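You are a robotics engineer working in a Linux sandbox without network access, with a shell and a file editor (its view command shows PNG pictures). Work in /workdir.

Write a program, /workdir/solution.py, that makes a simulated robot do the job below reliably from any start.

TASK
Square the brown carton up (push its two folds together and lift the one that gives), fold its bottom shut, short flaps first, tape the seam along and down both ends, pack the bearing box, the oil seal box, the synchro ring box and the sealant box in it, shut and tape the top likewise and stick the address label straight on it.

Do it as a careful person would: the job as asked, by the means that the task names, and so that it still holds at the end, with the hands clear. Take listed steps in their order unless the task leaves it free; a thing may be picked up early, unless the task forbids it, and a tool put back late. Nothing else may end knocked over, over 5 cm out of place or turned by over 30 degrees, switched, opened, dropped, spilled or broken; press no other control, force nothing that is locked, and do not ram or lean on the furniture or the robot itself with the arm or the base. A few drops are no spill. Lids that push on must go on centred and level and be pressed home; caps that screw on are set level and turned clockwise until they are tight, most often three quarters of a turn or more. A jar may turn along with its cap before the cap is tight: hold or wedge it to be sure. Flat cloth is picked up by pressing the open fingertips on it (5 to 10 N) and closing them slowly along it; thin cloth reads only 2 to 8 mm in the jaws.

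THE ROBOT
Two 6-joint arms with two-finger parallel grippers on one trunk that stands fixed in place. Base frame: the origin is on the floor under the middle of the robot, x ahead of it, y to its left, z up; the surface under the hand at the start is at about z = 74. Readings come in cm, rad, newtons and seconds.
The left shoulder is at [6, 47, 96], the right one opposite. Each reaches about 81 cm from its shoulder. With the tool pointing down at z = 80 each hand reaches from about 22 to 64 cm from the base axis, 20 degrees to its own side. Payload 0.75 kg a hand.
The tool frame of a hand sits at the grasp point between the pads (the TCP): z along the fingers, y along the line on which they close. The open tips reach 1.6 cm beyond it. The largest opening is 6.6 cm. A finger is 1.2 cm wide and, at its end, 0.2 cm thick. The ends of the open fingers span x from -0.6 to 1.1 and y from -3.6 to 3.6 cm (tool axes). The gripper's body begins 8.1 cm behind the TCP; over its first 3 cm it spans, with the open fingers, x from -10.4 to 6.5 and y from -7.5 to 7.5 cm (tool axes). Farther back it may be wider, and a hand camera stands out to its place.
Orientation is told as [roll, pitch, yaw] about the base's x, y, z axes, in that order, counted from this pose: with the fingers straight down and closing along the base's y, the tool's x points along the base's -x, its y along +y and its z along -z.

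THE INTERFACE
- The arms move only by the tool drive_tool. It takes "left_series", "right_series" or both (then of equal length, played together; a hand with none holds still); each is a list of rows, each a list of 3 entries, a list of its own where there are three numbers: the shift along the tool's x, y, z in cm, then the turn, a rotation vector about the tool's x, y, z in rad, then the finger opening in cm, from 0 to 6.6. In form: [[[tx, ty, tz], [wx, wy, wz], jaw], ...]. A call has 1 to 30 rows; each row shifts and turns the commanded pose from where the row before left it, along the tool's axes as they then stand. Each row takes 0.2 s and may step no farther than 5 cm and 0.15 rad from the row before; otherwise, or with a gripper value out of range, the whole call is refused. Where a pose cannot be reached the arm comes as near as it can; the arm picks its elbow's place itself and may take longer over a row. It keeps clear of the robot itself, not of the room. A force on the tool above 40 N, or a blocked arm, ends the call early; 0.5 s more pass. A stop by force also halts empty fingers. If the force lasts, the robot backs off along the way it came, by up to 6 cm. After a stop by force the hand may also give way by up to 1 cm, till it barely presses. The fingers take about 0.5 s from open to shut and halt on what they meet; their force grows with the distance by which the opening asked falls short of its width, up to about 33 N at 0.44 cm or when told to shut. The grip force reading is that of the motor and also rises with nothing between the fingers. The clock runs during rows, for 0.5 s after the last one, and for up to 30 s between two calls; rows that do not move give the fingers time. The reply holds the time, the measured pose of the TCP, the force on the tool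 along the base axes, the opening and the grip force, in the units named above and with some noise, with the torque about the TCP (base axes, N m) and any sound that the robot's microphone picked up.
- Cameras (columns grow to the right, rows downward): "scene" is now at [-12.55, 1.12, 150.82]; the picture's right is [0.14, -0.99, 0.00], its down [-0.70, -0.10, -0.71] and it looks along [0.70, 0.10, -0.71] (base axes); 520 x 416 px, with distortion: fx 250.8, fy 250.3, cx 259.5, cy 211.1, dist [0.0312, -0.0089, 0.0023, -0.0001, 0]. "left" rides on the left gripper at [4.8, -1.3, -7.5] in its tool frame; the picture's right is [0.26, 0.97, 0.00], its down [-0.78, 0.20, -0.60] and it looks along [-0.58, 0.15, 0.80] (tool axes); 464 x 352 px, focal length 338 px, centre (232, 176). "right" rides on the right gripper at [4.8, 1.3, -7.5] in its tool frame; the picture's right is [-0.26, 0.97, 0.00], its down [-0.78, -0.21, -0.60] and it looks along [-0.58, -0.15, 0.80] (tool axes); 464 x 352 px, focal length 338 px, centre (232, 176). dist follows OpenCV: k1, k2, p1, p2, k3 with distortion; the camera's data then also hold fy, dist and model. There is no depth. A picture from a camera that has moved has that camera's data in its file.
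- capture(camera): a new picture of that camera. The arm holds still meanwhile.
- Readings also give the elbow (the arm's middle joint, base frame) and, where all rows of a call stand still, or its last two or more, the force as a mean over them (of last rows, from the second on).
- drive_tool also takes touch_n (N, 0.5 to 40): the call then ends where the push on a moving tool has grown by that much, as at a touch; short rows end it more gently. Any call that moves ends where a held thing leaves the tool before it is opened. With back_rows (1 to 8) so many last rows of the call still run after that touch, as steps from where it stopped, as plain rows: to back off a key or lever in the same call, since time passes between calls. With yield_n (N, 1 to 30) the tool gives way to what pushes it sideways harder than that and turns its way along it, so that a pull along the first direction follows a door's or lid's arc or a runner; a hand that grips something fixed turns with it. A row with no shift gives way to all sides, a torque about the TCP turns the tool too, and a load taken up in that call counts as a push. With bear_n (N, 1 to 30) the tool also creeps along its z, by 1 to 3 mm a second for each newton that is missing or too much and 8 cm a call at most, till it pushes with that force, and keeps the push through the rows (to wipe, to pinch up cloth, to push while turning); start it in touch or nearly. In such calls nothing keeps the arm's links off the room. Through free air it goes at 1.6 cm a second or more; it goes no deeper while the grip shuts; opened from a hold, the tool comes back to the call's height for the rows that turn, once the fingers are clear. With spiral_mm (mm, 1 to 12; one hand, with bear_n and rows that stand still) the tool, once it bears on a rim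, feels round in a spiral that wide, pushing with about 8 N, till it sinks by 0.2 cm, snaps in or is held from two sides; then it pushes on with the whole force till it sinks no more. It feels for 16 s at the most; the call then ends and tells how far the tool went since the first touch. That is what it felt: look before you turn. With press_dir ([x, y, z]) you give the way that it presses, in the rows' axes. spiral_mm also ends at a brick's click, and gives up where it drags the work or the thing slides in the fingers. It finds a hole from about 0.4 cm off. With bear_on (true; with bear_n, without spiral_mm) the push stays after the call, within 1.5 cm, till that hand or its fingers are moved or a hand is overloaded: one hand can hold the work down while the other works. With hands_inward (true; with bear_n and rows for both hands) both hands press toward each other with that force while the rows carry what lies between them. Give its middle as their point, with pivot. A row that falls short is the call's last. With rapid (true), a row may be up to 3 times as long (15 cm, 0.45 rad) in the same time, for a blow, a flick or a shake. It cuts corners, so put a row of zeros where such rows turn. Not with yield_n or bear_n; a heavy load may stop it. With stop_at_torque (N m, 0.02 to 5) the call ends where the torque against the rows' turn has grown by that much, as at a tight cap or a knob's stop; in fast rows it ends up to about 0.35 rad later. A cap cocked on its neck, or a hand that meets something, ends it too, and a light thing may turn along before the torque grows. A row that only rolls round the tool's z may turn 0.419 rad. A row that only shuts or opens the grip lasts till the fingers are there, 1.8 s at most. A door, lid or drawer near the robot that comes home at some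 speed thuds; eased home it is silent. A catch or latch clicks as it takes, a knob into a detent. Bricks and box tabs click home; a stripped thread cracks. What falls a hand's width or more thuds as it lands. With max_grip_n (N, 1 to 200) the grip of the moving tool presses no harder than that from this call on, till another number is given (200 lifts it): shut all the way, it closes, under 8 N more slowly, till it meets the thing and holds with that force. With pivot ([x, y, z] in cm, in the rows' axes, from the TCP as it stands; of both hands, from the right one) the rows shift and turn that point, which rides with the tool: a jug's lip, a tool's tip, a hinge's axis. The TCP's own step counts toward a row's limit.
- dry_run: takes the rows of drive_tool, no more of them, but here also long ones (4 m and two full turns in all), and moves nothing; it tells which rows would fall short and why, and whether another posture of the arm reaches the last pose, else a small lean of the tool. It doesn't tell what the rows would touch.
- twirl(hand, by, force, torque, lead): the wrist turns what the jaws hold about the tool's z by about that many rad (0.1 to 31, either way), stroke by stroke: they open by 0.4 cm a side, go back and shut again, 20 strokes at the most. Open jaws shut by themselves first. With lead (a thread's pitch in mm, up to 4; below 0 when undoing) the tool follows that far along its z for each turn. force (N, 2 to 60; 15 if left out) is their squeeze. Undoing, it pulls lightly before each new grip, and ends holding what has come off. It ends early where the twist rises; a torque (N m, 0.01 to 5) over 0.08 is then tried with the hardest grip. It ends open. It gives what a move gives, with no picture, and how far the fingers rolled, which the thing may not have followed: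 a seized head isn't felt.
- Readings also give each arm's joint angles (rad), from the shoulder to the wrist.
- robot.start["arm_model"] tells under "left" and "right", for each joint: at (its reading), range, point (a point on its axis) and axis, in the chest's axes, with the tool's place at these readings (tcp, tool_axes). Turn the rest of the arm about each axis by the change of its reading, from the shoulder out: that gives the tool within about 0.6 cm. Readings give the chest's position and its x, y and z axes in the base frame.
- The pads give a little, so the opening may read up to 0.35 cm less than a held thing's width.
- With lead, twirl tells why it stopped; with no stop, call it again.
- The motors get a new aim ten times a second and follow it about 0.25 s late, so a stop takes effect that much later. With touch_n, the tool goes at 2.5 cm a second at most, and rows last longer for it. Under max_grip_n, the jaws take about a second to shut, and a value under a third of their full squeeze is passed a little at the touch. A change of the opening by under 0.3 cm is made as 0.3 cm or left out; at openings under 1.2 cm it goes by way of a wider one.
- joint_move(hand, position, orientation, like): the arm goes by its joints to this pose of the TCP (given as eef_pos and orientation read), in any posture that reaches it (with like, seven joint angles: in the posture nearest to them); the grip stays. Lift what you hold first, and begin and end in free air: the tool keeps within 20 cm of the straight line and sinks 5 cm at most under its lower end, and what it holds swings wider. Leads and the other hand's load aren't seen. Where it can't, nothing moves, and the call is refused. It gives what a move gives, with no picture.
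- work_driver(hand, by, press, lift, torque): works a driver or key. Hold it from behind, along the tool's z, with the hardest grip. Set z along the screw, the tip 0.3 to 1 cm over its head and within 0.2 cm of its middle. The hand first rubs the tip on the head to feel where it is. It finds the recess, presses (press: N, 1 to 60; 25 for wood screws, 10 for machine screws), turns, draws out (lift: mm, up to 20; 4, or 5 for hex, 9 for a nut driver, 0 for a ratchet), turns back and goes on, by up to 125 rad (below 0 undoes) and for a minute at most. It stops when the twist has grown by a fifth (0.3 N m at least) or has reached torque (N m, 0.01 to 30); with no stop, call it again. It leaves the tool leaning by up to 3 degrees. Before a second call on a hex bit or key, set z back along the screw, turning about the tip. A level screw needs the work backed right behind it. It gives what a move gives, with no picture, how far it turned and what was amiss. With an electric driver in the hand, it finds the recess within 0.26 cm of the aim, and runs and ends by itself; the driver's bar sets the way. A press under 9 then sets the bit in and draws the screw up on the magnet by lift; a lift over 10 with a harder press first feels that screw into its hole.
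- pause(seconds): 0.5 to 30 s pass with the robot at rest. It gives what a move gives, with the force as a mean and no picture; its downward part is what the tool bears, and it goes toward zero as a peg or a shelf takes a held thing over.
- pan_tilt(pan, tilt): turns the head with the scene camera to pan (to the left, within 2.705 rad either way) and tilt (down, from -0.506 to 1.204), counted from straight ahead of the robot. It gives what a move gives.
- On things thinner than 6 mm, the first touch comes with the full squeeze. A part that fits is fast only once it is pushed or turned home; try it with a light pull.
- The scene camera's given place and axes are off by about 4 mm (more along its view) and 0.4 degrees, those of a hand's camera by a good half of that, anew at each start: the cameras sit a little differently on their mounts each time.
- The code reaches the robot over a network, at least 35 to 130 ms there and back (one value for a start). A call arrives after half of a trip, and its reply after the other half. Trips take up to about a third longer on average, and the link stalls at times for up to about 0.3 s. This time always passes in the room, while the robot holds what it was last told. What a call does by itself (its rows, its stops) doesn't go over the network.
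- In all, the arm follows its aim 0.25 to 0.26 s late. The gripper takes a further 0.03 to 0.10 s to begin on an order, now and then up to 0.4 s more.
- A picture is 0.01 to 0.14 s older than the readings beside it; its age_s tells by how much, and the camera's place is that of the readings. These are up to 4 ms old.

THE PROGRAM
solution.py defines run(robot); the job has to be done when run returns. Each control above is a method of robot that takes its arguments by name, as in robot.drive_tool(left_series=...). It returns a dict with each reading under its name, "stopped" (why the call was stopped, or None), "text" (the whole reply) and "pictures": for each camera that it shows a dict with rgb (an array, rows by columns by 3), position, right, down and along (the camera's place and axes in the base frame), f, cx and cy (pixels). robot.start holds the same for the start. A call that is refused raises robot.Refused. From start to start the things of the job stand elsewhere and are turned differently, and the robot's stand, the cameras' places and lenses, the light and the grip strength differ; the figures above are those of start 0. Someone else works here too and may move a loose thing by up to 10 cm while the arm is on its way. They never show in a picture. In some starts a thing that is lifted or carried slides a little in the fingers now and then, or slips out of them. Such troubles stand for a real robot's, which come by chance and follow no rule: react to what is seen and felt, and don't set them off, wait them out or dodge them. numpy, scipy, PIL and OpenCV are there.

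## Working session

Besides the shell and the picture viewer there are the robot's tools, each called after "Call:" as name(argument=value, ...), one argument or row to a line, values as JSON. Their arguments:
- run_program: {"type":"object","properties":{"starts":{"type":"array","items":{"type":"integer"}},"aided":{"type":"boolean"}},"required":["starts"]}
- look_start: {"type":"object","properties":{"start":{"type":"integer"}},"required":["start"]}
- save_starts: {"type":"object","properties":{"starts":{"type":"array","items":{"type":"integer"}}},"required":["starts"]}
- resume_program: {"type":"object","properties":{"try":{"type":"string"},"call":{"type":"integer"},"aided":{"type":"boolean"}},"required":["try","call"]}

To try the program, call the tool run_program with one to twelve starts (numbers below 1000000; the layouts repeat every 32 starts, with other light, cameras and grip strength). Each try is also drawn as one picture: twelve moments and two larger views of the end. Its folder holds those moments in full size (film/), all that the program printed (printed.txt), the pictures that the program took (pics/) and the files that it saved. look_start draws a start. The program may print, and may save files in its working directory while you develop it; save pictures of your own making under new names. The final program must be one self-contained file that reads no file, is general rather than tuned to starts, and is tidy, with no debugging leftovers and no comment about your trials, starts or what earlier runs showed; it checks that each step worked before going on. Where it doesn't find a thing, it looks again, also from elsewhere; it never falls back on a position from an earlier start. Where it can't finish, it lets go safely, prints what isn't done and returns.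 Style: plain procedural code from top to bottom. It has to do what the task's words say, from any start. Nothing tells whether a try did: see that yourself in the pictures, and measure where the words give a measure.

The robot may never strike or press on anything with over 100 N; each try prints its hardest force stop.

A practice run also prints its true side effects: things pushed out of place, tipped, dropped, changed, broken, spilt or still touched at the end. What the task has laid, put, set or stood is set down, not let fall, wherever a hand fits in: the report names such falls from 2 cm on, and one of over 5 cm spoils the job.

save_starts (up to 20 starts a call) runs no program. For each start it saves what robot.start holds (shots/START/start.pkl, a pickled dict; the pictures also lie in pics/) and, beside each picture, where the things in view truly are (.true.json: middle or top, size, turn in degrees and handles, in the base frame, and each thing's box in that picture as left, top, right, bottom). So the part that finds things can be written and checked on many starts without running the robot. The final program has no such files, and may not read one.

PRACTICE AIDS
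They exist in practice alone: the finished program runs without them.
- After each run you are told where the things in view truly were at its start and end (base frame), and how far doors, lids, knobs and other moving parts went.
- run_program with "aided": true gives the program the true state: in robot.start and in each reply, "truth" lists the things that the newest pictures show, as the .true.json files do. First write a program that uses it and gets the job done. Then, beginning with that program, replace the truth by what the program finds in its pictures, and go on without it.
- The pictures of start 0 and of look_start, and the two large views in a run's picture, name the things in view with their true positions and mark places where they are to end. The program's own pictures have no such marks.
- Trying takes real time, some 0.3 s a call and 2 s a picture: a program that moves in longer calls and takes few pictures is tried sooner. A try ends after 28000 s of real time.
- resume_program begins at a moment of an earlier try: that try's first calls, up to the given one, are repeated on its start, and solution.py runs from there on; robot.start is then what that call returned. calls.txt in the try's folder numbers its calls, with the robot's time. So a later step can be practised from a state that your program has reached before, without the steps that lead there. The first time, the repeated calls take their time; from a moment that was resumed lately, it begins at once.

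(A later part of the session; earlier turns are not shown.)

```bash
cd /workdir; cat src/b_see.py src/b_things.py
```

```text
# ---------------------------------------------------------------- pictures
# Things are found by fitting models of them, made of flat four-cornered faces, to the edges in a picture.

HEAD_PAN, HEAD_TILT = -0.1, 0.85
# A colour's bounds: weights for log(red / green) and log(green / blue), and the least weighted sum
COLOURS = {'red': ((1, -0.55, 0.25), (1, 0, 0.3)),
           'orange': ((0, 1, 0.6), (1, 0, 0.33)),
           'yellow': ((-1.8, 1, 0.2), (1, 0.1, 0.0)),
           'green': ((-1, 0, 0.12), (0, 1, -0.03)),
           'blue': ((0, -1, 0.16), (-1, 0, 0.05))}


def project(picture, points):
    d = (np.asarray(points) - picture['position']) @ np.array([picture[k] for k in ('right', 'down', 'along')]).T
    x, y = d[..., 0] / np.maximum(d[..., 2], 0.1), d[..., 1] / np.maximum(d[..., 2], 0.1)
    if 'dist' in picture:
        k1, k2, p1, p2, k3 = picture['dist']
        r2 = np.minimum(x * x + y * y, 3.0)
        s = 1 + r2 * (k1 + r2 * (k2 + r2 * k3))
        x, y = x * s + 2 * p1 * x * y + p2 * (r2 + 2 * x * x), y * s + p1 * (r2 + 2 * y * y) + 2 * p2 * x * y
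    return np.stack([picture['cx'] + picture['f'] * x, picture['cy'] + picture.get('fy', picture['f']) * y], -1)


def pixels_per_cm(picture, point):
    return picture['f'] / max(1.0, (point - picture['position']) @ picture['along'])


def sample(image, pixels):
    rows = pixels.astype(np.float32).reshape(-1, pixels.shape[-2], 2)
    return cv2.remap(image, rows, None, cv2.INTER_LINEAR).reshape(pixels.shape[:-1] + image.shape[2:])


def turn_head(pan):
    state['reply'] = state['robot'].pan_tilt(pan=pan, tilt=HEAD_TILT)


def remounted(picture, error):
    """The picture's data with its camera shifted and turned by a small error, given in the camera's axes."""
    axes = np.array([picture[k] for k in ('right', 'down', 'along')])
    right, down, along = Rotation.from_rotvec(error[3:]).as_matrix().T @ axes
    return dict(picture, position=picture['position'] + error[:3] @ axes, right=right, down=down, along=along)


def look(camera='scene'):
    """A new picture, with its colours and its edges. An edge is a vector at twice the angle of its normal."""
    picture = state['robot'].capture(camera=camera)['pictures'][camera]
    picture = remounted(picture, state['camera error'] * (camera == 'scene'))
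    rgb = picture['rgb'] * np.float32(state['white balance'] if camera == 'scene' else 1)
    smooth = cv2.GaussianBlur(rgb, (0, 0), 0.7)
    picture['hsv'] = cv2.cvtColor(smooth / 255, cv2.COLOR_RGB2HSV)
    picture['chroma'] = -np.diff(np.log(smooth + 6), axis=2)
    shades = cv2.transform(np.log(rgb + 12), np.float32([[0.33, 0.33, 0.33], [2, -2, 0], [1, 0.5, -1.5]]))
    shades = cv2.GaussianBlur(shades, (0, 0), 0.8)
    gx, gy = (cv2.Sobel(shades, -1, a, 1 - a, scale=1 / 8) for a in (1, 0))
    edges = np.dstack([(gx * gx - gy * gy).sum(2), 2 * (gx * gy).sum(2)])
    strength = np.hypot(edges[..., 0], edges[..., 1])
    edges /= (cv2.dilate(strength, np.ones((3, 3))) + 3 * np.median(strength[::3, ::3]))[..., None]
    picture['clear'] = np.ones(rgb.shape[:2], np.float32)
    if camera == 'scene':
        for hand in HANDS:
            centres, radii = arm_balls(hand, joints(hand))
            for centre, radius in zip(centres[0], radii):
                pixel = tuple(int(a) for a in np.clip(project(picture, centre), -999, 999))
                cv2.circle(picture['clear'], pixel, int(radius * pixels_per_cm(picture, centre) + 0.5), 0, -1)
        dark = (picture['hsv'][..., 1] < 0.2) & (picture['hsv'][..., 2] < 0.6)
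        picture['clear'][cv2.dilate(dark.astype(np.uint8), np.ones((5, 5))) == 0] = 1
    picture['edges'] = {0: edges * picture['clear'][..., None]}
    return picture


def coloured(picture, colour):
    first, second = (picture['chroma'] @ np.float32(bound[:2]) > bound[2] for bound in COLOURS[colour])
    return (first & second).astype(np.uint8)


def whitish(picture):
    hsv = picture['hsv']
    return ((hsv[..., 1] < 0.25) & (hsv[..., 2] > 0.85 * np.percentile(hsv[::2, ::2, 2], 99))).astype(np.uint8)


def cuboid(middle, size):
    """The six faces of an upright box, its top last."""
    square = vec((-1, -1), (1, -1), (1, 1), (-1, 1))
    faces = [np.roll(np.c_[square, [side] * 4], axis, 1) for axis in (1, 2, 0) for side in (-1, 1)]
    return np.asarray(middle) + np.array(faces) * np.asarray(size) / 2


def line(p, q, count):
    """The outline of a straight edge."""
    return np.linspace(p, q, 2 * count + 1)[1::2], np.tile(np.subtract(q, p) / count, (count, 1))


def circle(middle, radius, count=24):
    """The outline of a level circle."""
    angles = np.linspace(0, 2 * np.pi, count, endpoint=False)
    ring = np.stack([np.cos(angles), np.sin(angles), 0 * angles], 1) * radius
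    return middle + ring, np.cross(UP, ring) * 2 * np.pi / count


def joined(outlines):
    return [np.concatenate(part) for part in zip(*outlines)]


def outline(faces, eye, step=1.0):
    """Points along the edges of faces that an eye sees, each with the piece of edge that it stands for."""
    starts, sides = faces.reshape(-1, 3), (np.roll(faces, -1, 1) - faces).reshape(-1, 3)
    _, once = np.unique(np.round(2 * starts + sides, 1) + 0.0, axis=0, return_index=True)
    starts, sides = starts[once], sides[once]
    counts = np.ceil(np.linalg.norm(sides, axis=1) / step).astype(int)
    index = np.repeat(np.arange(len(sides)), counts)
    pieces = sides[index] / counts[index, None]
    points = starts[index] + pieces * (np.arange(len(index)) - (np.cumsum(counts) - counts)[index] + 0.5)[:, None]
    rays = (eye - points) / np.linalg.norm(eye - points, axis=1, keepdims=True)
    a, b = faces[:, 1] - faces[:, 0], faces[:, 3] - faces[:, 0]
    into_face = np.linalg.inv(np.stack([a, b, np.cross(a, b)], 2))
    origin = (points - faces[:, :1]) @ into_face.transpose(0, 2, 1)
    way = rays @ into_face.transpose(0, 2, 1)
    distance = -origin[..., 2] / np.where(np.abs(way[..., 2]) < 1e-9, 1e-9, way[..., 2])
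    hit = origin[..., :2] + distance[..., None] * way[..., :2]
    seen = ~((distance > 0.2) & (np.abs(hit - 0.5).max(2) < 0.5)).any(0)
    return points[seen], pieces[seen]


def rigid(faces, step=1.0):
    return lambda eye: outline(faces, eye, step)


def agreement(picture, points, pieces, blur=0, shifts=np.zeros((1, 3))):
    """For each shift of an outline, how many pixels of it lie on edges; also how many pixels of it are in view."""
    blur = round(2 * blur) / 2 if blur > 0.6 else 0
    if blur not in picture['edges']:
        picture['edges'][blur] = cv2.GaussianBlur(picture['edges'][0], (0, 0), blur)
    pixels = project(picture, points)
    dx, dy = (project(picture, points + pieces) - pixels).T
    length = np.hypot(dx, dy) + 1e-6
    wanted = np.stack([dy * dy - dx * dx, -2 * dx * dy], 1) / length[:, None]
    found = sample(picture['edges'][blur], project(picture, points + shifts[:, None]))
    return found.reshape(len(shifts), -1) @ wanted.ravel(), length @ sample(picture['clear'], pixels) + 1e-6


def fit_place(picture, model, middle, yaw, reach, swing, step=1.0):
    """Slide and turn a model, up to reach and swing from a guess, to where it fits the edges best.
    model(eye) gives its outline in its own axes. Returns the middle, the yaw and the share of outline found."""
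    def search(middle, yaws, reach, step):
        steps = np.arange(-round(reach / step), round(reach / step) + 1) * step
        shifts = np.stack(np.meshgrid(steps, steps, [0.0]), -1).reshape(-1, 3)
        found = []
        for i, angle in enumerate(yaws):
            Q = turn(UP, angle)
            if i == 0 or step == first_step:
                points, pieces = model((picture['position'] - middle) @ Q)
            every = 2 if len(shifts) > 100 else 1
            on_edges, in_view = agreement(picture, middle + points[::every] @ Q.T, pieces[::every] @ Q.T,
                                          0.6 * step * pixels_per_cm(picture, middle), shifts)
            found.append((on_edges.max() / in_view, middle + shifts[on_edges.argmax()], angle))
        return sorted(found, key=lambda entry: -entry[0])

    first_step = step
    radius = np.linalg.norm(level(model(picture['position'] - middle)[0]), axis=1).max()
    count = np.ceil(swing * radius / (1.5 * step))
    results = []
    for share, middle, yaw in search(middle, yaw + np.linspace(-swing, swing, int(2 * count + 1)), reach, step)[:3]:
        for step in first_step * vec(0.45, 0.25, 0.1):
            share, middle, yaw = search(middle, yaw + vec(0, -1.6, 1.6) * step / radius, 2 * step, step)[0]
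        results.append((middle, yaw, share))
    return max(results, key=lambda result: result[2])


def fit_edges(picture, model, guess, spread, blurs):
    """The parameters, within about their spread of a guess, for which the outline model(parameters) lies best on
    the edges; also the share of it that is found."""
    def cost(x, blur):
        on_edges, in_view = agreement(picture, *model(guess + x * spread), blur)
        return 0.003 * x @ x - on_edges[0] / in_view

    x = np.zeros(len(guess))
    for blur in blurs:
        simplex = x + 0.7 * blur / blurs[0] * (np.eye(len(x) + 1)[:, 1:] - 0.3)
        fit = optimize.minimize(cost, x, (blur,), 'Nelder-Mead', options=dict(initial_simplex=simplex, maxfev=60, xatol=0.02))
        x = fit.x
    return guess + x * spread, -fit.fun


def fit_silhouette(picture, rim, corners, guess, spread):
    """The parameters for which the hull of corners(parameters) passes through the rim pixels, and by how many
    pixels it misses them. Spread tells how far each parameter is likely to be from the guess."""
    def misses(parameters):
        pixels = project(picture, corners(parameters))
        hull = pixels[cv2.convexHull(pixels.astype(np.float32), returnPoints=False)[:, 0]]
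        sides = np.roll(hull, -1, 0) - hull
        normals = sides[:, ::-1] * (1, -1) / (np.linalg.norm(sides, axis=1, keepdims=True) + 1e-9)
        return np.r_[(rim @ normals.T - (hull * normals).sum(1)).max(1), 3 * (parameters - guess) / spread]

    parameters = guess
    for loss, scale in (('soft_l1', 5.0), ('cauchy', 1.5)):
        fit = optimize.least_squares(misses, parameters, loss=loss, f_scale=scale, x_scale=spread, max_nfev=15, ftol=1e-3)
        parameters = fit.x
    return parameters, np.median(np.abs(fit.fun))


def patches(picture, mask, z, region, bridge, area):
    """The middles of a mask's patches of about an area, seen on a level plane within a region (x, y, reach).
    Gaps narrower than the bridge don't part a patch."""
    step = 0.3
    steps = np.arange(-region[2], region[2], step)
    grid = np.stack(np.broadcast_arrays(region[0] + steps[:, None], region[1] + steps, z), -1)
    plan = (sample(mask.astype(np.float32), project(picture, grid)) > 0.5).astype(np.uint8)
    count, labels = cv2.connectedComponents(cv2.dilate(plan, np.ones((int(bridge / step) | 1,) * 2)))
    found = []
    for label in np.flatnonzero(np.bincount(labels[plan > 0], minlength=count) > 12):
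        hull = cv2.moments(cv2.convexHull(np.argwhere((labels == label) & (plan > 0)).astype(np.float32)))
        if 0.25 * area < hull['m00'] * step ** 2 < 2.5 * area:
            found.append(grid[0, 0] + step * vec(hull['m10'], hull['m01'], 0) / hull['m00'])
    return found


def share_in(picture, mask, points):
    """The share of points, of those in view, that fall in a mask."""
    pixels = project(picture, points).reshape(-1, 2)
    clear = sample(picture['clear'], pixels)
    return sample(mask.astype(np.float32), pixels) @ clear / (clear.sum() + 1e-6)


def calibrate():
    """Find how the scene camera sits on its mount from where it sees the feet of the robot's own arms."""
    state['camera error'] = np.zeros(6)
    picture = look()
    base = np.array([(x, y, BASE_TOP) for x in range(2, 16) for y in range(-30, 30)])
    grey = np.median(sample(picture['rgb'], project(picture, base)), 0) / BASE_COLOUR
    state['white balance'] = grey.mean() / grey
    steps = np.arange(-1.8, 1.8, 0.07)
    shifts = np.stack(np.meshgrid(steps, steps, [0.0]), -1).reshape(-1, 3)
    feet, seen = [], []
    for side in (1, -1):
        ends = np.insert(ARM_FOOT.reshape(-1, 2, 2) * (1, side), 2, BASE_TOP, axis=2)
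        points, pieces = joined(line(p, q, 10) for p, q in ends)
        on_edges, in_view = agreement(picture, points, pieces, 1.0, shifts)
        if in_view > 40 and on_edges.max() > 0.25 * in_view:
            feet.append(points.mean(0))
            seen.append(project(picture, feet[-1] + shifts[on_edges.argmax()]))
    if feet:
        spread = vec(0.2, 0.2, 0.3, 0.004, 0.004, 0.004)
        state['camera error'] = optimize.least_squares(
            lambda error: np.r_[(project(remounted(picture, error), feet) - seen).ravel() / 0.35, error / spread],
            np.zeros(6), x_scale=spread).x


def seek(what, finder, free_hands=HANDS):
    """Look for a thing with the scene camera; failing that, take the free hands away and look from other sides."""
    for pan in (None, HEAD_PAN + 0.35, HEAD_PAN - 0.35, HEAD_PAN):
        if pan is not None:
            for hand in free_hands:
                park(hand)
            turn_head(pan)
        found = finder(look())
        if found is not None:
            if pan not in (None, HEAD_PAN):
                turn_head(HEAD_PAN)
            return found
    raise Failed('%s is nowhere to be seen' % what)


# ---------------------------------------------------------------- seeing the carton
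# state['carton'] tells where and how the carton is expected: the place on the table under its middle, its yaw, its
# attitude and its shape. The shape, in degrees, is the angle between the walls, the fold of each of the four upper
# flaps, and the fold of the lower ones.

FLAP_NAMES = ('right', 'far', 'left', 'near')
STANDING = np.eye(3)
LYING = np.array([[1.0, 0, 0], [0, 0, -1], [0, 1, 0]])
ON_END = np.array([[0.0, 0, -1], [0, 1, 0], [1, 0, 0]])


def carton_faces(carton):
    """The walls and flaps, each wall followed by its two flaps, around the carton's place and along its yaw."""
    a, b = (LENGTH + CARD) * heading(0), WIDTH * heading(np.radians(carton['walls'])) + vec(0, CARD, 0)
    corners = np.array([-a - b, a - b, a + b, b - a]) / 2
    faces = []
    for i, name in enumerate(FLAP_NAMES):
        p, q = corners[i], corners[(i + 1) % 4]
        along, height = unit(q - p), HEIGHT / 2 - CARD * (i % 2)
        faces.append([p - height * UP, q - height * UP, q + height * UP, p + height * UP])
        for end, angle in ((1, np.radians(carton[name])), (-1, np.radians(carton['lower']))):
            hinge = np.array([p + 0.3 * along, q - 0.3 * along]) + end * (height + CARD / 2 * np.sin(angle)) * UP
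            width = FLAP * (end * np.cos(angle) * UP + np.sin(angle) * vec(-along[1], along[0], 0))
            faces.append([hinge[0], hinge[1], hinge[1] + width, hinge[0] + width])
    faces = np.array(faces) @ carton['attitude'].T
    return faces + (0.1 - faces[..., 2].min()) * UP


def fit_carton(picture, carton, ranges, reach, swing):
    """Fit the carton's place and yaw, and those angles of its shape that have ranges to be sought in."""
    def merit(trial):
        faces = trial['place'] + carton_faces(trial) @ turn(UP, trial['yaw']).T
        on_edges, in_view = agreement(picture, *outline(faces, picture['position'], 1.5))
        return on_edges[0] - 0.2 * in_view

    for step in (1.0, 0.5):
        place, yaw, share = fit_place(picture, rigid(carton_faces(carton), 1.5), carton['place'], carton['yaw'],
                                      reach, swing, step)
        carton = dict(carton, place=place, yaw=yaw, share=share)
        for name, (low, high) in ranges.items():
            angles = np.arange(low, high + 1, 3.0) if step == 1 else np.clip(carton[name] + vec(-3, -1.5, 0, 1.5, 3), low, high)
            carton = max((dict(carton, **{name: angle}) for angle in angles), key=merit)
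        reach, swing = 1.0, 0.04
    return carton


def find_carton(picture, ranges, reach=11.0, swing=0.45):
    """The carton as expected, or moved by up to reach and swing; or None."""
    expected = state['carton']
    guesses = [expected]
    if 'walls' in ranges and expected['attitude'][2, 2] == 0:
        guesses += [dict(expected, walls=angle) for angle in np.arange(ranges['walls'][0] + 2, ranges['walls'][1], 16)
                    if abs(angle - expected['walls']) > 10]
    best = fit_carton(picture, expected, ranges, 2.0, 0.08)
    for guess in guesses:
        if best['share'] > 0.38 and guess is not expected:
            break
        best = max(best, fit_carton(picture, guess, ranges, reach, swing), key=lambda fit: fit['share'] + 0.02 * (fit is best))
    #D saw(best, ranges)
    return best if best['share'] > 0.27 else None


def note_carton(carton):
    state['carton'] = carton
    corners, Q = carton_faces(carton).reshape(-1, 3), turn(UP, carton['yaw'])
    state['obstacles']['carton'] = (carton['place'] + Q @ (corners.max(0) + corners.min(0)) / 2, Q, np.ptp(corners, axis=0) + 1)


def expect_carton(**changes):
    note_carton(dict(state['carton'], **changes))


def see_carton(free_hands=(), **ranges):
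    note_carton(seek('the carton', lambda picture: find_carton(picture, ranges), free_hands))


def confirm_carton():
    """Look once more before touching the carton, as someone may have moved it meanwhile."""
    before = state['carton']
    see_carton()
    if np.linalg.norm(state['carton']['place'] - before['place']) + 10 * abs(state['carton']['yaw'] - before['yaw']) > 1.5:
        raise Again('the carton has been moved')
    note_carton(before)


def confirm_attitude(before):
    """See that the carton has been turned as expected, and has not stayed as it was before."""
    picture = look()
    now, then = (fit_carton(picture, carton, {}, 11.0, 0.45) for carton in (state['carton'], before))
    #D print('attitude %.2f was %.2f' % (now['share'], then['share']))
    if then['share'] > max(now['share'], 0.27):
        note_carton(then)
        raise Again('the carton has slipped')


def carton_pose():
    """The middle of the carton's walls, and the level direction of its yaw."""
    carton = state['carton']
    return carton['place'] + carton_faces(carton)[::3, :, 2].mean() * UP, heading(carton['yaw'])


# ---------------------------------------------------------------- seeing the other things

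# Each box's colour and size. A box that has been found is given by the middle of its top, its yaw, and its size
# as it lies; one that has slipped out of a hand, as state['fallen'] tells, may stand on its edge.
BOXES = {'bearing box': ('blue', (5.2, 5.2, 2.2)),
         'oil seal box': ('yellow', (5.5, 5.5, 2.0)),
         'synchro ring box': ('green', (5.6, 5.6, 3.0)),
         'sealant box': ('red', (11.5, 3.4, 2.8))}
BOARD = (20.0, 26.0, 0.9)
LABEL_LENGTH, LABEL_WIDTH, FEEDER = 11.4, 7.6, (11.8, 12.0, 7.5)
# The tape gun's frame has its origin in the roller, x from the handle toward the roller and z along the roller.
ROLLER_RADIUS, GUN_HALF_WIDTH = 1.2, 2.9
HANDLE = cuboid((-22.8, 3.3, 0), (13.4, 2.2, 3.1))
ROLL = vec(-10.7, 6.05, 0)


def find_box(picture, name, region, floor=TABLE + BOARD[2]):
    colour, (length, width, height) = BOXES[name]
    mask = coloured(picture, colour)
    with_print = mask | cv2.dilate(mask, np.ones((9, 9))) & (picture['hsv'][..., 1] < 0.18)
    found = []
    for size in [(length, width, height)] + [(length, height, width)] * (name in state['fallen']):
        for spot in patches(picture, mask, floor + size[2] / 2, region, 3.6, 45):
            spot = (patches(picture, with_print, spot[2], (*spot[:2], size[0] / 2 + 4), 3.6, 45) + [spot])[0]
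            middle, yaw, share = fit_place(picture, rigid(cuboid(size[2] / 2 * UP, size)), level(spot) + floor * UP, 0.0, 0.3,
                                           np.pi / (4 if size[0] == size[1] else 2), 0.3)
            inside, around = (middle + outline(cuboid(size[2] / 2 * UP, np.add(size, margin)), picture['position'] - middle)[0]
                              @ turn(UP, yaw).T for margin in (-0.8, 4.0))
            found.append((share + share_in(picture, with_print, inside) - 2 * share_in(picture, mask, around) - 0.05 * size[2],
                          middle + size[2] * UP, yaw, size))
    best = max(found, key=lambda entry: entry[0], default=(0,))
    #D if DBGV: print(name, [(round(f[0],2), f[1][:2].round(), f[3][2]) for f in found])
    return best[1:] if best[0] > 0.23 else None


def find_gun(picture, region):
    """The roller's middle and the axes of the gun as it lies on the table, or None."""
    def model(eye):
        return joined((outline(HANDLE - ROLL, eye), circle(2.65 * UP, 5.35), circle(2.65 * UP, 3.6),
                       circle(2.65 * UP - ROLL, ROLLER_RADIUS, 8)))

    red, orange = coloured(picture, 'red'), coloured(picture, 'orange')
    for hub in patches(picture, red, TABLE + 5.5, region, 0, 40):
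        if share_in(picture, orange, circle(hub, 4.5)[0]) > 0.5:
            middle, yaw, share = fit_place(picture, model, level(hub) + (TABLE + GUN_HALF_WIDTH) * UP, 0.0, 2.0, 0.9, 0.7)
            G = turn(UP, yaw)
            #D if DBGV: print('gun', share, share_in(picture, red, middle + (0.8 * HANDLE[-1] + 0.2 * HANDLE[-1].mean(0) - ROLL) @ G.T))
            if share > 0.25:
                return middle - G @ ROLL, G
    return None


def grip_on_gun(hold):
    """The hand's pose in the gun's frame. A hold is the TCP's distance from the roller, and how far the handle at
    the TCP and the roller lie beyond the TCP along the fingers."""
    swing = np.arcsin(np.clip((hold[2] - hold[1]) / hold[0], -0.9, 0.9))
    return vec(-hold[0], 3.3, hold[1]), (turn((0, 1, 0), swing) @ POINTING_DOWN).T


def held_gun(hold):
    """The roller's middle and the gun's axes for a hold, as the right hand stands."""
    (p, R), (grip, axes) = measured('right'), grip_on_gun(hold)
    G = R @ axes.T
    return p - G @ grip, G


def see_handle(hold):
    """The hold on the gun as the hand's camera sees it, or None."""
    picture = look('right')
    p, R = measured('right')
    front = np.array([(x, 3.3 + y * side, z) for x in (-24.5, -16.1) for side in (-1, 1) for y, z in ((0.8, 1.55), (1.1, 1.2), (1.1, -1.2))])

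    def corners(trial):
        grip, axes = grip_on_gun(trial)
        return p + trial[4] * R[:, 1] + (front - grip) @ (R @ turn(UP, trial[3]) @ axes.T).T

    red = cv2.morphologyEx(coloured(picture, 'red') & (picture['hsv'][..., 1] > 0.55), cv2.MORPH_OPEN, np.ones((9, 9)))
    rims = [rim[:, 0] for rim in cv2.findContours(red, cv2.RETR_EXTERNAL, cv2.CHAIN_APPROX_NONE)[0] if rim[..., 1].min() < 3]
    rim = max(rims, key=len, default=[])
    if len(rim) < 300:
        return None
    found, miss = fit_silhouette(picture, rim[rim.min(1) > 3][::4], corners, np.r_[hold, 0, 0], vec(1, 1, 3, 0.1, 0.2))
    #D print('   handle', found.round(2), 'miss %.1f' % miss)
    return found[:3] if miss < 3 else None


def see_held_gun(hold):
    """The hold on the gun as the scene camera sees it, edge on, and the share of its outline that is found."""
    picture = look()
    roller, G = held_gun(hold)
    edges = [outline(HANDLE, (picture['position'] - roller) @ G), line((0.8, -0.9, -2.4), (0.8, -0.9, 2.4), 8)]
    for side in (-2.4, 2.4):
        edges += [line((0, -1.2, side), (-6, 1, side), 8), line((-7, 2, side), (-13, 1, side), 8)]
    points, pieces = joined(edges)

    def model(trial):
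        roller, G = held_gun(trial)
        return roller + points @ G.T, pieces @ G.T

    return max((fit_edges(picture, model, hold + vec(0, 0, aside), vec(0.8, 0.8, 1.5), (2.5, 1.0)) for aside in (-2.5, 0, 2.5)),
               key=lambda fit: fit[1])


def see_box_closely(hand, name, top, yaw, size):
    """The middle of a box's top and its yaw as a hand's camera sees it from close by, or None."""
    picture = look(hand)
    body = cuboid(-size[2] / 2 * UP, size)[-2:].reshape(-1, 3)
    corners = lambda place, margin=0.0: place[:3] + (body + margin * level(np.sign(body))) @ turn(UP, place[3]).T
    near = np.zeros(picture['rgb'].shape[:2], np.uint8)
    cv2.fillConvexPoly(near, cv2.convexHull(project(picture, corners(np.r_[top, yaw], 2.5)).astype(np.int32)), 1)
    mask = cv2.morphologyEx(coloured(picture, BOXES[name][0]) & near, cv2.MORPH_OPEN, np.ones((5, 5)))
    if mask.sum() < 3 * pixels_per_cm(picture, top) ** 2:
        return None
    cv2.fillConvexPoly(near, cv2.convexHull(cv2.findNonZero(mask)), 2)
    rim = np.argwhere((near == 2) & ndimage.binary_dilation(near < 2) & (cv2.dilate(mask, np.ones((5, 5))) > 0))[::4, ::-1]
    place, miss = fit_silhouette(picture, rim, corners, np.r_[top, yaw], vec(2, 2, 0.5, 0.3))
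    #D if DBGV: print('close', name, place - np.r_[top, yaw], 'miss %.1f' % miss, len(rim))
    return (place[:3], place[3]) if miss < 4 else None


def find_label(picture, z, region, yaw=0.0):
    """The middle of the label, lying level at a height, and the direction of its length; or None."""
    white, face = whitish(picture), cuboid((0, 0, 0), (LABEL_LENGTH, LABEL_WIDTH, 0))[-1:]
    found = []
    for spot in patches(picture, white, z, region, 1.2, 86):
        middle, angle, share = fit_place(picture, rigid(face, 0.7), spot, yaw, 2.0, 0.7, 0.5)
        inside, around = (middle + outline(face * scale, picture['position'])[0] @ turn(UP, angle).T for scale in (0.85, 1.3))
        found.append((share + share_in(picture, white, inside) - 2 * share_in(picture, white, around), middle, heading(angle)))
    best = max(found, key=lambda entry: entry[0], default=(0,))
    #D if DBGV: print('label', [(round(f[0],2), f[1][:2].round()) for f in found])
    return best[1:] if best[0] > 0.7 else None


def see_held_label(hand, along):
    """The middle of the label, which droops from a hand, and the bearing of its length; or None."""
    picture = look()
    arch = np.array([(s * LABEL_LENGTH, side * LABEL_WIDTH / 2, -2.6 * s * s) for s in np.linspace(-0.5, 0.5, 4) for side in (-1, 1)])
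    middle = tip(hand) + 4 * along - 0.8 * UP
    near = cv2.circle(np.zeros(picture['clear'].shape, np.uint8), tuple(int(a) for a in project(picture, middle)),
                      int(8.5 * pixels_per_cm(picture, middle)), 1, -1)
    white = cv2.morphologyEx(whitish(picture) & near, cv2.MORPH_CLOSE, np.ones((3, 3)))
    rim = max(cv2.findContours(white, cv2.RETR_EXTERNAL, cv2.CHAIN_APPROX_NONE)[0], key=len, default=[])
    if len(rim) < 45:
        return None
    found, miss = fit_silhouette(picture, rim[:, 0], lambda pose: pose[:3] + Rotation.from_euler('ZYX', pose[3:]).apply(arch),
                                 np.r_[middle, bearing(along), 0.3, 0], vec(6, 6, 1.5, 0.9, 0.6, 0.6))
    #D print('   held label', found[:3].round(1), np.degrees(found[3:]).round(0), 'miss %.1f' % miss)
    return (found[:3], found[3]) if miss < 1 else None


def see_gun(free_hands=HANDS):
    roller, G = state['gun'] = seek('the tape gun', lambda picture: find_gun(picture, (50, -48, 30)), free_hands)
    state['obstacles']['gun'] = (roller + G @ vec(-7.4, 5.1, 0), G, (17.2, 12.6, 2 * GUN_HALF_WIDTH))
    state['obstacles']['handle'] = (roller + G @ HANDLE.mean((0, 1)), G, np.ptp(HANDLE, axis=(0, 1)))


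def see_label():
    middle, along = state['label'] = seek('the label', lambda picture: find_label(picture, TABLE + FEEDER[2], (63, 6, 28)))
    state['obstacles']['feeder'] = (middle + 2.6 * along - FEEDER[2] / 2 * UP, turn(UP, bearing(along)), FEEDER)


def loose_box(picture, name):
    """A box on the board or on the table, or None."""
    found = find_box(picture, name, (44, 6, 38))
    if found and 'board' in state['obstacles'] and plan_distance(found[0], 'board') > 1:
        found = find_box(picture, name, (*found[0][:2], 10), TABLE)
    inside = found and np.abs((found[0] - state['carton']['place']) @ turn(UP, state['carton']['yaw']))[:2] < (12, 8.5)
    return None if found is None or inside.all() else found


def see_box(name):
    return seek('the ' + name, lambda picture: loose_box(picture, name))


def see_board():
    """Find the boxes, and the board that they lie on."""
    picture = look()
    for name in BOXES:
        top, yaw, size = loose_box(picture, name) or see_box(name)
        state['obstacles'][name] = (top - size[2] / 2 * UP, turn(UP, yaw), size)
    middle = level(np.mean([state['obstacles'][name][0] for name in BOXES], 0)) + TABLE * UP
    middle, yaw, _ = fit_place(picture, rigid(cuboid(BOARD[2] / 2 * UP, BOARD)[-1:]), middle, 0.0, 3.0, np.pi / 2)
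    state['obstacles']['board'] = (middle + 2 * UP, turn(UP, yaw), BOARD[:2] + (4.0,))
    #D print('board', middle, np.degrees(yaw).round(), true_of('order board'))


def survey():
    """Take the arms out of view and find the carton, the gun and the label."""
    for hand in HANDS:
        park(hand)
    turn_head(HEAD_PAN)
    calibrate()
    state['carton'] = dict.fromkeys(FLAP_NAMES + ('lower',), 0.0)
    state['carton'].update(walls=2.0, attitude=LYING, place=vec(43, -22, TABLE), yaw=-1.5)
    note_carton(seek('the carton', lambda picture: find_carton(picture, {}, 20.0, 0.75)))
    see_gun()
    see_label()
    #D print('gun', state['obstacles']['gun'][0], 'label', state['label'][0])
```

```bash
cd /workdir; cat src/c_open.py
```

```text
# ---------------------------------------------------------------- the work place

NEIGHBOURS = ('board', 'feeder', 'gun', 'handle')
WORK_Y, WORK_YAW = -11.0, 0.06
BOARD_SHIFT = 3.9


def free_place(packing=False):
    """Where the carton stands clear of its neighbours, with room for the tape gun behind it: as near as may be to
    where both hands reach it well or, for packing, farther to the right."""
    wanted = 1.5 * free_place()[1] - 4.5 if packing else WORK_Y
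    places = np.array([(np.interp(y, (-16, WORK_Y), (39, 41.2)), y, TABLE)
                       for y in wanted + vec(*sorted(np.arange(-20, 20, 0.5), key=abs))])
    rim = np.array([(x, y, 0) for x in np.arange(-12, 13, 2) for y in (-8, 0, 8)] + [(17.5, y, 0) for y in (-2, 2.5)])
    room = plan_distance(places[:, None] + rim, *NEIGHBOURS).min(1)
    return places[np.minimum(room, 2.0).argmax()]


def slide_board(shift):
    """Slide the board with the left fingertips, set on it between the boxes."""
    middle = level(state['obstacles']['board'][0]) + (TABLE + BOARD[2]) * UP
    spots = middle + np.array([(x, y, 0) for x in np.arange(-4, 4.1, 0.5) for y in np.arange(-3, 8.1, 0.5)])
    spot = spots[(np.minimum(plan_distance(spots, *BOXES), 3.0) - 0.3 * np.abs(spots - middle) @ (1, 0.1, 0)).argmax()]
    p, R = tip_at(spot, tilted(unit(level(spot - SHOULDER['left'])), 0.1))
    travel('left', (p + 8 * UP, R, 0.0))
    p = p + feel_table('left', (p, R), (5.0, 3.0, 1.5)) * UP
    press_down('left', 2.2)
    start = level(measured('left')[0]) + p[2] * UP
    steer('left', [(start + share * shift, R) for share in (0.4, 0.7, 0.9, 1, 1)], 4, [UP])
    #D rep('board slid from %s' % start, 'left')
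    restart('left', measured('left'))
    move(left=shifted('left', 9 * UP))
    park('left')
    see_board()


def make_way():
    """Keep the board in its place. Where it takes up the work place, slide it aside, by less than would put it out of place."""
    see_board()
    home, axes, _ = state.setdefault('board home', state['obstacles']['board'])
    aside = BOARD_SHIFT * (home[1] - np.abs(axes[1, :2]) @ BOARD[:2] / 2 < WORK_Y + 6)
    for _ in range(3):
        off = state['obstacles']['board'][0] - home
        if aside and off[1] < aside - 1.2 or np.linalg.norm(off) > BOARD_SHIFT + 0.5:
            slide_board(vec(0, aside, 0) - off)
    #D print('work place', free_place())


# ---------------------------------------------------------------- squaring the carton up
# The tube lies on a long wall. A is the fold at its left end, u points from A along that wall, and the
# short walls stand at the wall angle; the other fold, C, is the upper right corner.

HOOK = 5.0


def tube_pose(aside=0.0):
    """A point of fold A, so far aside from its middle; also u and the wall angle."""
    carton = state['carton']
    u, angle = heading(carton['yaw']), np.radians(carton['walls'])
    return carton['place'] - (LENGTH + WIDTH * np.cos(angle)) / 2 * u + aside * np.cross(UP, u), u, angle


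def tube_corner(A, u, angle):
    return A + (LENGTH + WIDTH * np.cos(angle)) * u + (CARD + WIDTH * np.sin(angle)) * UP


def expect_tube(shift, degrees):
    A, u, _ = tube_pose()
    expect_carton(place=level(A + tube_corner(A, u, np.radians(degrees))) / 2 + shift * u + TABLE * UP, walls=degrees)


def backstop(point, u, tilt=0.33):
    """The left hand, shut, with the front edge of its tips over a point; it leans aside where its reach needs that."""
    poses = [tip_at(point - 0.6 * u, turn(u, lean) @ tilted(u, tilt + lean / 5), 0.0) for lean in np.arange(0, 0.5, 0.05)]
    return next((pose for pose in poses if slack('left', *pose[:2]) > 0.05), poses[-1])


def hook(point, u, tilt=0.3, finger=1):
    """The right hand, open along the tube, with its outer (1) or inner (-1) fingertip at a point."""
    R = frame(-UP * np.cos(tilt) - u * np.sin(tilt), -u)
    return tip_at(point + finger * HOOK / 2 * R[:, 1], R, HOOK)


def best_room():
    """The shift and turn of the flat carton, and the line to push along, that leave both hands most room at the folds.
    An arm is firm enough only close to its shoulder, or where the push points nearly at it."""
    middle, span = state['carton']['place'], LENGTH + WIDTH
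    shifts = np.array([(x, y, 0) for x in np.arange(-14, 13.0) for y in np.arange(-14, 15.0)])
    from_shoulder = lambda hand, points: np.linalg.norm(level(points - SHOULDER[hand]), axis=1)
    ways = []
    for swing in np.arange(0, 0.6, 0.11):
        u, v, _ = turn(UP, state['carton']['yaw'] + swing).T
        rim = shifts[:, None] + [middle + a * span * u + b * 12.6 * v for a in np.linspace(-0.5, 0.5, 9) for b in np.linspace(-1, 1, 7)]
        free = np.min([plan_distance(rim, *NEIGHBOURS).min(1) + 0.5, rim[..., 0].min(1) - 18.5, 70 - rim[..., 0].max(1),
                       rim[..., 0].mean(1) - 35], 0)
        for aside in (0.0, -3.5, 3.5):
            fold = middle + shifts - span / 2 * u + aside * v
            giving = np.abs((fold - SHOULDER['left']) @ v) * from_shoulder('left', fold) / 750
            room = np.min([free, 3.9 - giving, 59.5 - from_shoulder('left', fold - 7 * u - 4 * v),
                           0.4 * (47 - from_shoulder('right', fold + span * u)),
                           plan_distance(fold - 2 * u, *NEIGHBOURS), plan_distance(fold + (span + 5) * u, 'gun', 'handle')], 0)
            effort = 0.03 * np.linalg.norm(shifts, axis=1) + 0.4 * (shifts.any(1) | (swing > 0)) + 0.4 * swing + 0.03 * abs(aside)
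            merit = np.minimum(room, 2.0) - effort
            ways.append((merit.max(), swing, aside, merit.argmax()))
    _, swing, aside, index = max(ways)
    #D print('room %.1f (%.1f as it lies)' % (max(ways)[0], max(w[0] for w in ways[:3])), shifts[index][:2], 'swing', round(swing, 2), 'aside', aside)
    return shifts[index], swing, aside


def make_room():
    """Slide the flat carton, with the right fingertips on it, to where it is best opened; returns the line to push along.
    It follows their turn only while it slides, so a short slide makes a detour."""
    for _ in range(3):
        shift, swing, aside = best_room()
        if np.linalg.norm(shift) < 1.1 and swing == 0:
            break
        middle, u = state['carton']['place'], tube_pose()[1]
        p, R = tip_at(middle + 2.5 * u + 1.2 * UP, frame(-UP, -u))
        R = max((turn(UP, angle) @ R for angle in (0, np.pi / 2, -np.pi / 2)), key=lambda R: slack('right', p, R))
        travel('right', (p + 6 * UP, R, OPEN))
        p = p + (feel_table('right', (p, R)) - 0.6) * UP
        path = [shift + 2.5 * (turn(UP, swing) @ u - u)]
        if np.linalg.norm(shift) < 18 * swing:
            nearer, farther = min(shift[0], 0) - 4.5, max(shift[0], 0) + 4.5
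            path.insert(0, vec(nearer if middle[0] + nearer > 34 else farther, shift[1] / 2, 0))
        path[-1] = path[-1] + 1.2 * unit(path[-1] - sum(path[:-1]))
        move(4, right=[(p + step, turn(UP, swing * (i + 1) / len(path)) @ R) for i, step in enumerate(path)])
        #D brief('dragged by %s %.0f' % (shift, np.degrees(swing)), 'right'); rep('', 'right')
        restart('right', measured('right'))
        move(right=shifted('right', 8 * UP))
        expect_carton(place=middle + shift, yaw=bearing(u) + swing)
        see_carton(HANDS)
    return aside


def hook_tip():
    return tip('right') - HOOK / 2 * measured('right')[1][:, 1]


def squeeze(C, u, height):
    """Push the folds together, with the edge of each fingertip as high as its crease, and lift the right fold.
    The left arm, which gives way round its shoulder, leans against the push. Tells whether the walls have parted,
    which brings the folds closer."""
    up = height + 0.3
    for _ in range(6):
        move(5, right=[hook(C + out * u + up * UP, u) for out in (2.2, -0.9)])
        miss = (hook_tip() - C)[2] - height
        #D print('   touch', ((hook_tip() - C) @ u).round(2), ((hook_tip() - C)[2]).round(2))
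        if abs(miss) < 0.09:
            break
        up -= 0.85 * miss
    spans, backing, resting = [], tip('left'), state['goal']['left']
    around = np.cross(UP, backing - SHOULDER['left']) / 62
    for lift, push, brace in ((0.0, 3.5, 2.5), (1.0, 5.0, 4.2), (2.5, 5.0, 4.2), (4.5, 5.0, 4.2), (7.8, 4.5, 3.5)):
        poses = dict(left=(resting[0] + min(brace * abs(around @ u), 3.8) * np.sign(around @ u) * around, resting[1]),
                     right=hook(C + ((hook_tip() - C) @ u - push) * u + (up + lift) * UP, u))
        if move(3, **poses):
            move(3, **poses)
        spans.append(np.linalg.norm(hook_tip() - tip('left')))
        #D brief('  lift %.1f span %.2f left %.1f/%.1f' % (lift, spans[-1], (tip('left') - backing) @ u, (tip('left') - backing) @ np.cross(UP, u)))
        if spans[0] < LENGTH + WIDTH - 2 or spans[0] - spans[-1] > 1 + 0.3 * lift or (backing - tip('left')) @ u > 3:
            return False
    return spans[-2] - spans[-1] > 0.35


def pry(A, aside, height, tilt):
    """Bear down with the left hand behind fold A, and squeeze the flat carton with the right at a height."""
    _, u, _ = tube_pose()
    C = level(tube_corner(*tube_pose(aside))) + TABLE * UP
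    C = C + feel_table('right', hook(C + 1.5 * u, u)) * UP
    move(6, left=backstop(A - 0.35 * UP, u, tilt))
    press_down('left', 1.3)
    if squeeze(C, u, height):
        return True
    for hand in HANDS:
        restart(hand, measured(hand))
    move(6, left=[shifted('left', 1.5 * UP - 0.5 * u), shifted('left', 8 * UP - 2 * u)],
         right=[shifted('right', 0.8 * UP + 1.5 * u), shifted('right', 8 * UP + 2 * u)])
    return False


def raise_tube(A, u, degrees):
    """Swing the walls on past upright, the left hand backing fold A and shoving the tube clear of the board."""
    shove = max(s for s in np.arange(0, 13.0) if s == 0 or slack('left', *backstop(A + (s + 2.4) * u, u, 0.5)[:2]) > 0.03)
    #D print('shove', shove)
    for least, push, share in ((42, 3, 0), (55, 1.5, 0), (58, 1, 0.5), (64, 0.5, 1), (77, 0.5, 1), (90, 0.5, 1), (102, 0.5, 1)):
        angle, fold = np.radians(max(least, degrees)), A + shove * share * u
        high = least > 50
        on_wall = fold + 2.5 * high * (np.cos(angle) * u + np.sin(angle) * UP) + 0.6 * u
        poses = dict(left=backstop(on_wall, u, np.interp(least, (42, 55, 77), (0.33, 0.55, 0.85))),
                     right=hook(tube_corner(level(fold) + TABLE * UP, u, angle) - push * u - 0.6 * UP, u))
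        if move(6, **poses):
            move(4, **poses)
        correct('right', [u], 0.5)
        correct('left', [] if high else [UP], 0.5)
        #D brief('raise %.0f' % least, *HANDS)
    expect_tube((tip('left') - tube_pose()[0]) @ u + 1.2, 105)
    see_carton(walls=(2, 135))
    need(state['carton']['walls'] > 90, 'the carton does not rise')


def crease_tube(aside):
    """Press the tube over to its stop, so that it springs back square."""
    A, u, angle = tube_pose(aside)
    on_top = lambda a, depth, tilt=-0.12: hook(tube_corner(A, u, a) - (HOOK + 0.3) * u + (CARD - depth) * UP, u, tilt, -1)
    move(4, right=on_top(angle + 0.1, 0.8, 0.15))
    #D brief('pressed', *HANDS)
    withdraw('left', *(up * UP - back * u for up, back in ((3.5, 4), (15, 16), (24, 24))))
    move(6, right=[on_top(a, 0.8) for a in np.linspace(angle + 0.1, np.radians(130), 4)[1:]])
    for degrees in (133, 136, 139, 142):
        height = tip('right')[2]
        stopped = move(6, right=on_top(np.radians(degrees), 0.8))
        #D brief('over %d' % degrees, 'right')
        if stopped or height - tip('right')[2] < 0.2 and degrees > 133:
            break
    move(6, right=[on_top(a, d) for a, d in zip(np.radians([130, 120, 110, 100, 92]), (0.6, 0.5, 0.3, 0, -0.5))])
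    move(8, right=shifted('right', 7 * UP))
    #D brief('free')
    expect_tube(3.0, 86)


def square_up():
    for height, tilt in ((0.83, 0.3), (0.74, 0.36), (0.92, 0.27), (0.8, 0.42), (0.66, 0.3)):
        see_carton(HANDS, walls=(2, 110))
        flat = state['carton']['walls'] < 12
        aside = make_room() if flat else 0.0
        A, u, angle = tube_pose(aside)
        C = tube_corner(A, u, angle)
        travel('left', backstop(A - 0.9 * u + 6 * UP, u, tilt))
        travel('right', hook(C + 1.5 * u + 5 * UP, u))
        confirm_carton()
        A = A - 0.6 * u + feel_table('left', backstop(A - 0.9 * u, u, tilt)) * UP
        if not flat:
            steer('right', [hook(C + 1.5 * u - depth * UP, u) for depth in (0.0, 0.8)])
        if not flat or pry(A, aside, height, tilt):
            break
        for hand in HANDS:
            park(hand)
    else:
        raise Again('the folds do not part')
    raise_tube(A + (tip('left') - A) @ u * u + 0.6 * u, u, np.degrees(angle))
    crease_tube(aside)
    see_carton(HANDS, walls=(2, 110))
    need(state['carton']['walls'] > 70, 'the carton springs back')
```

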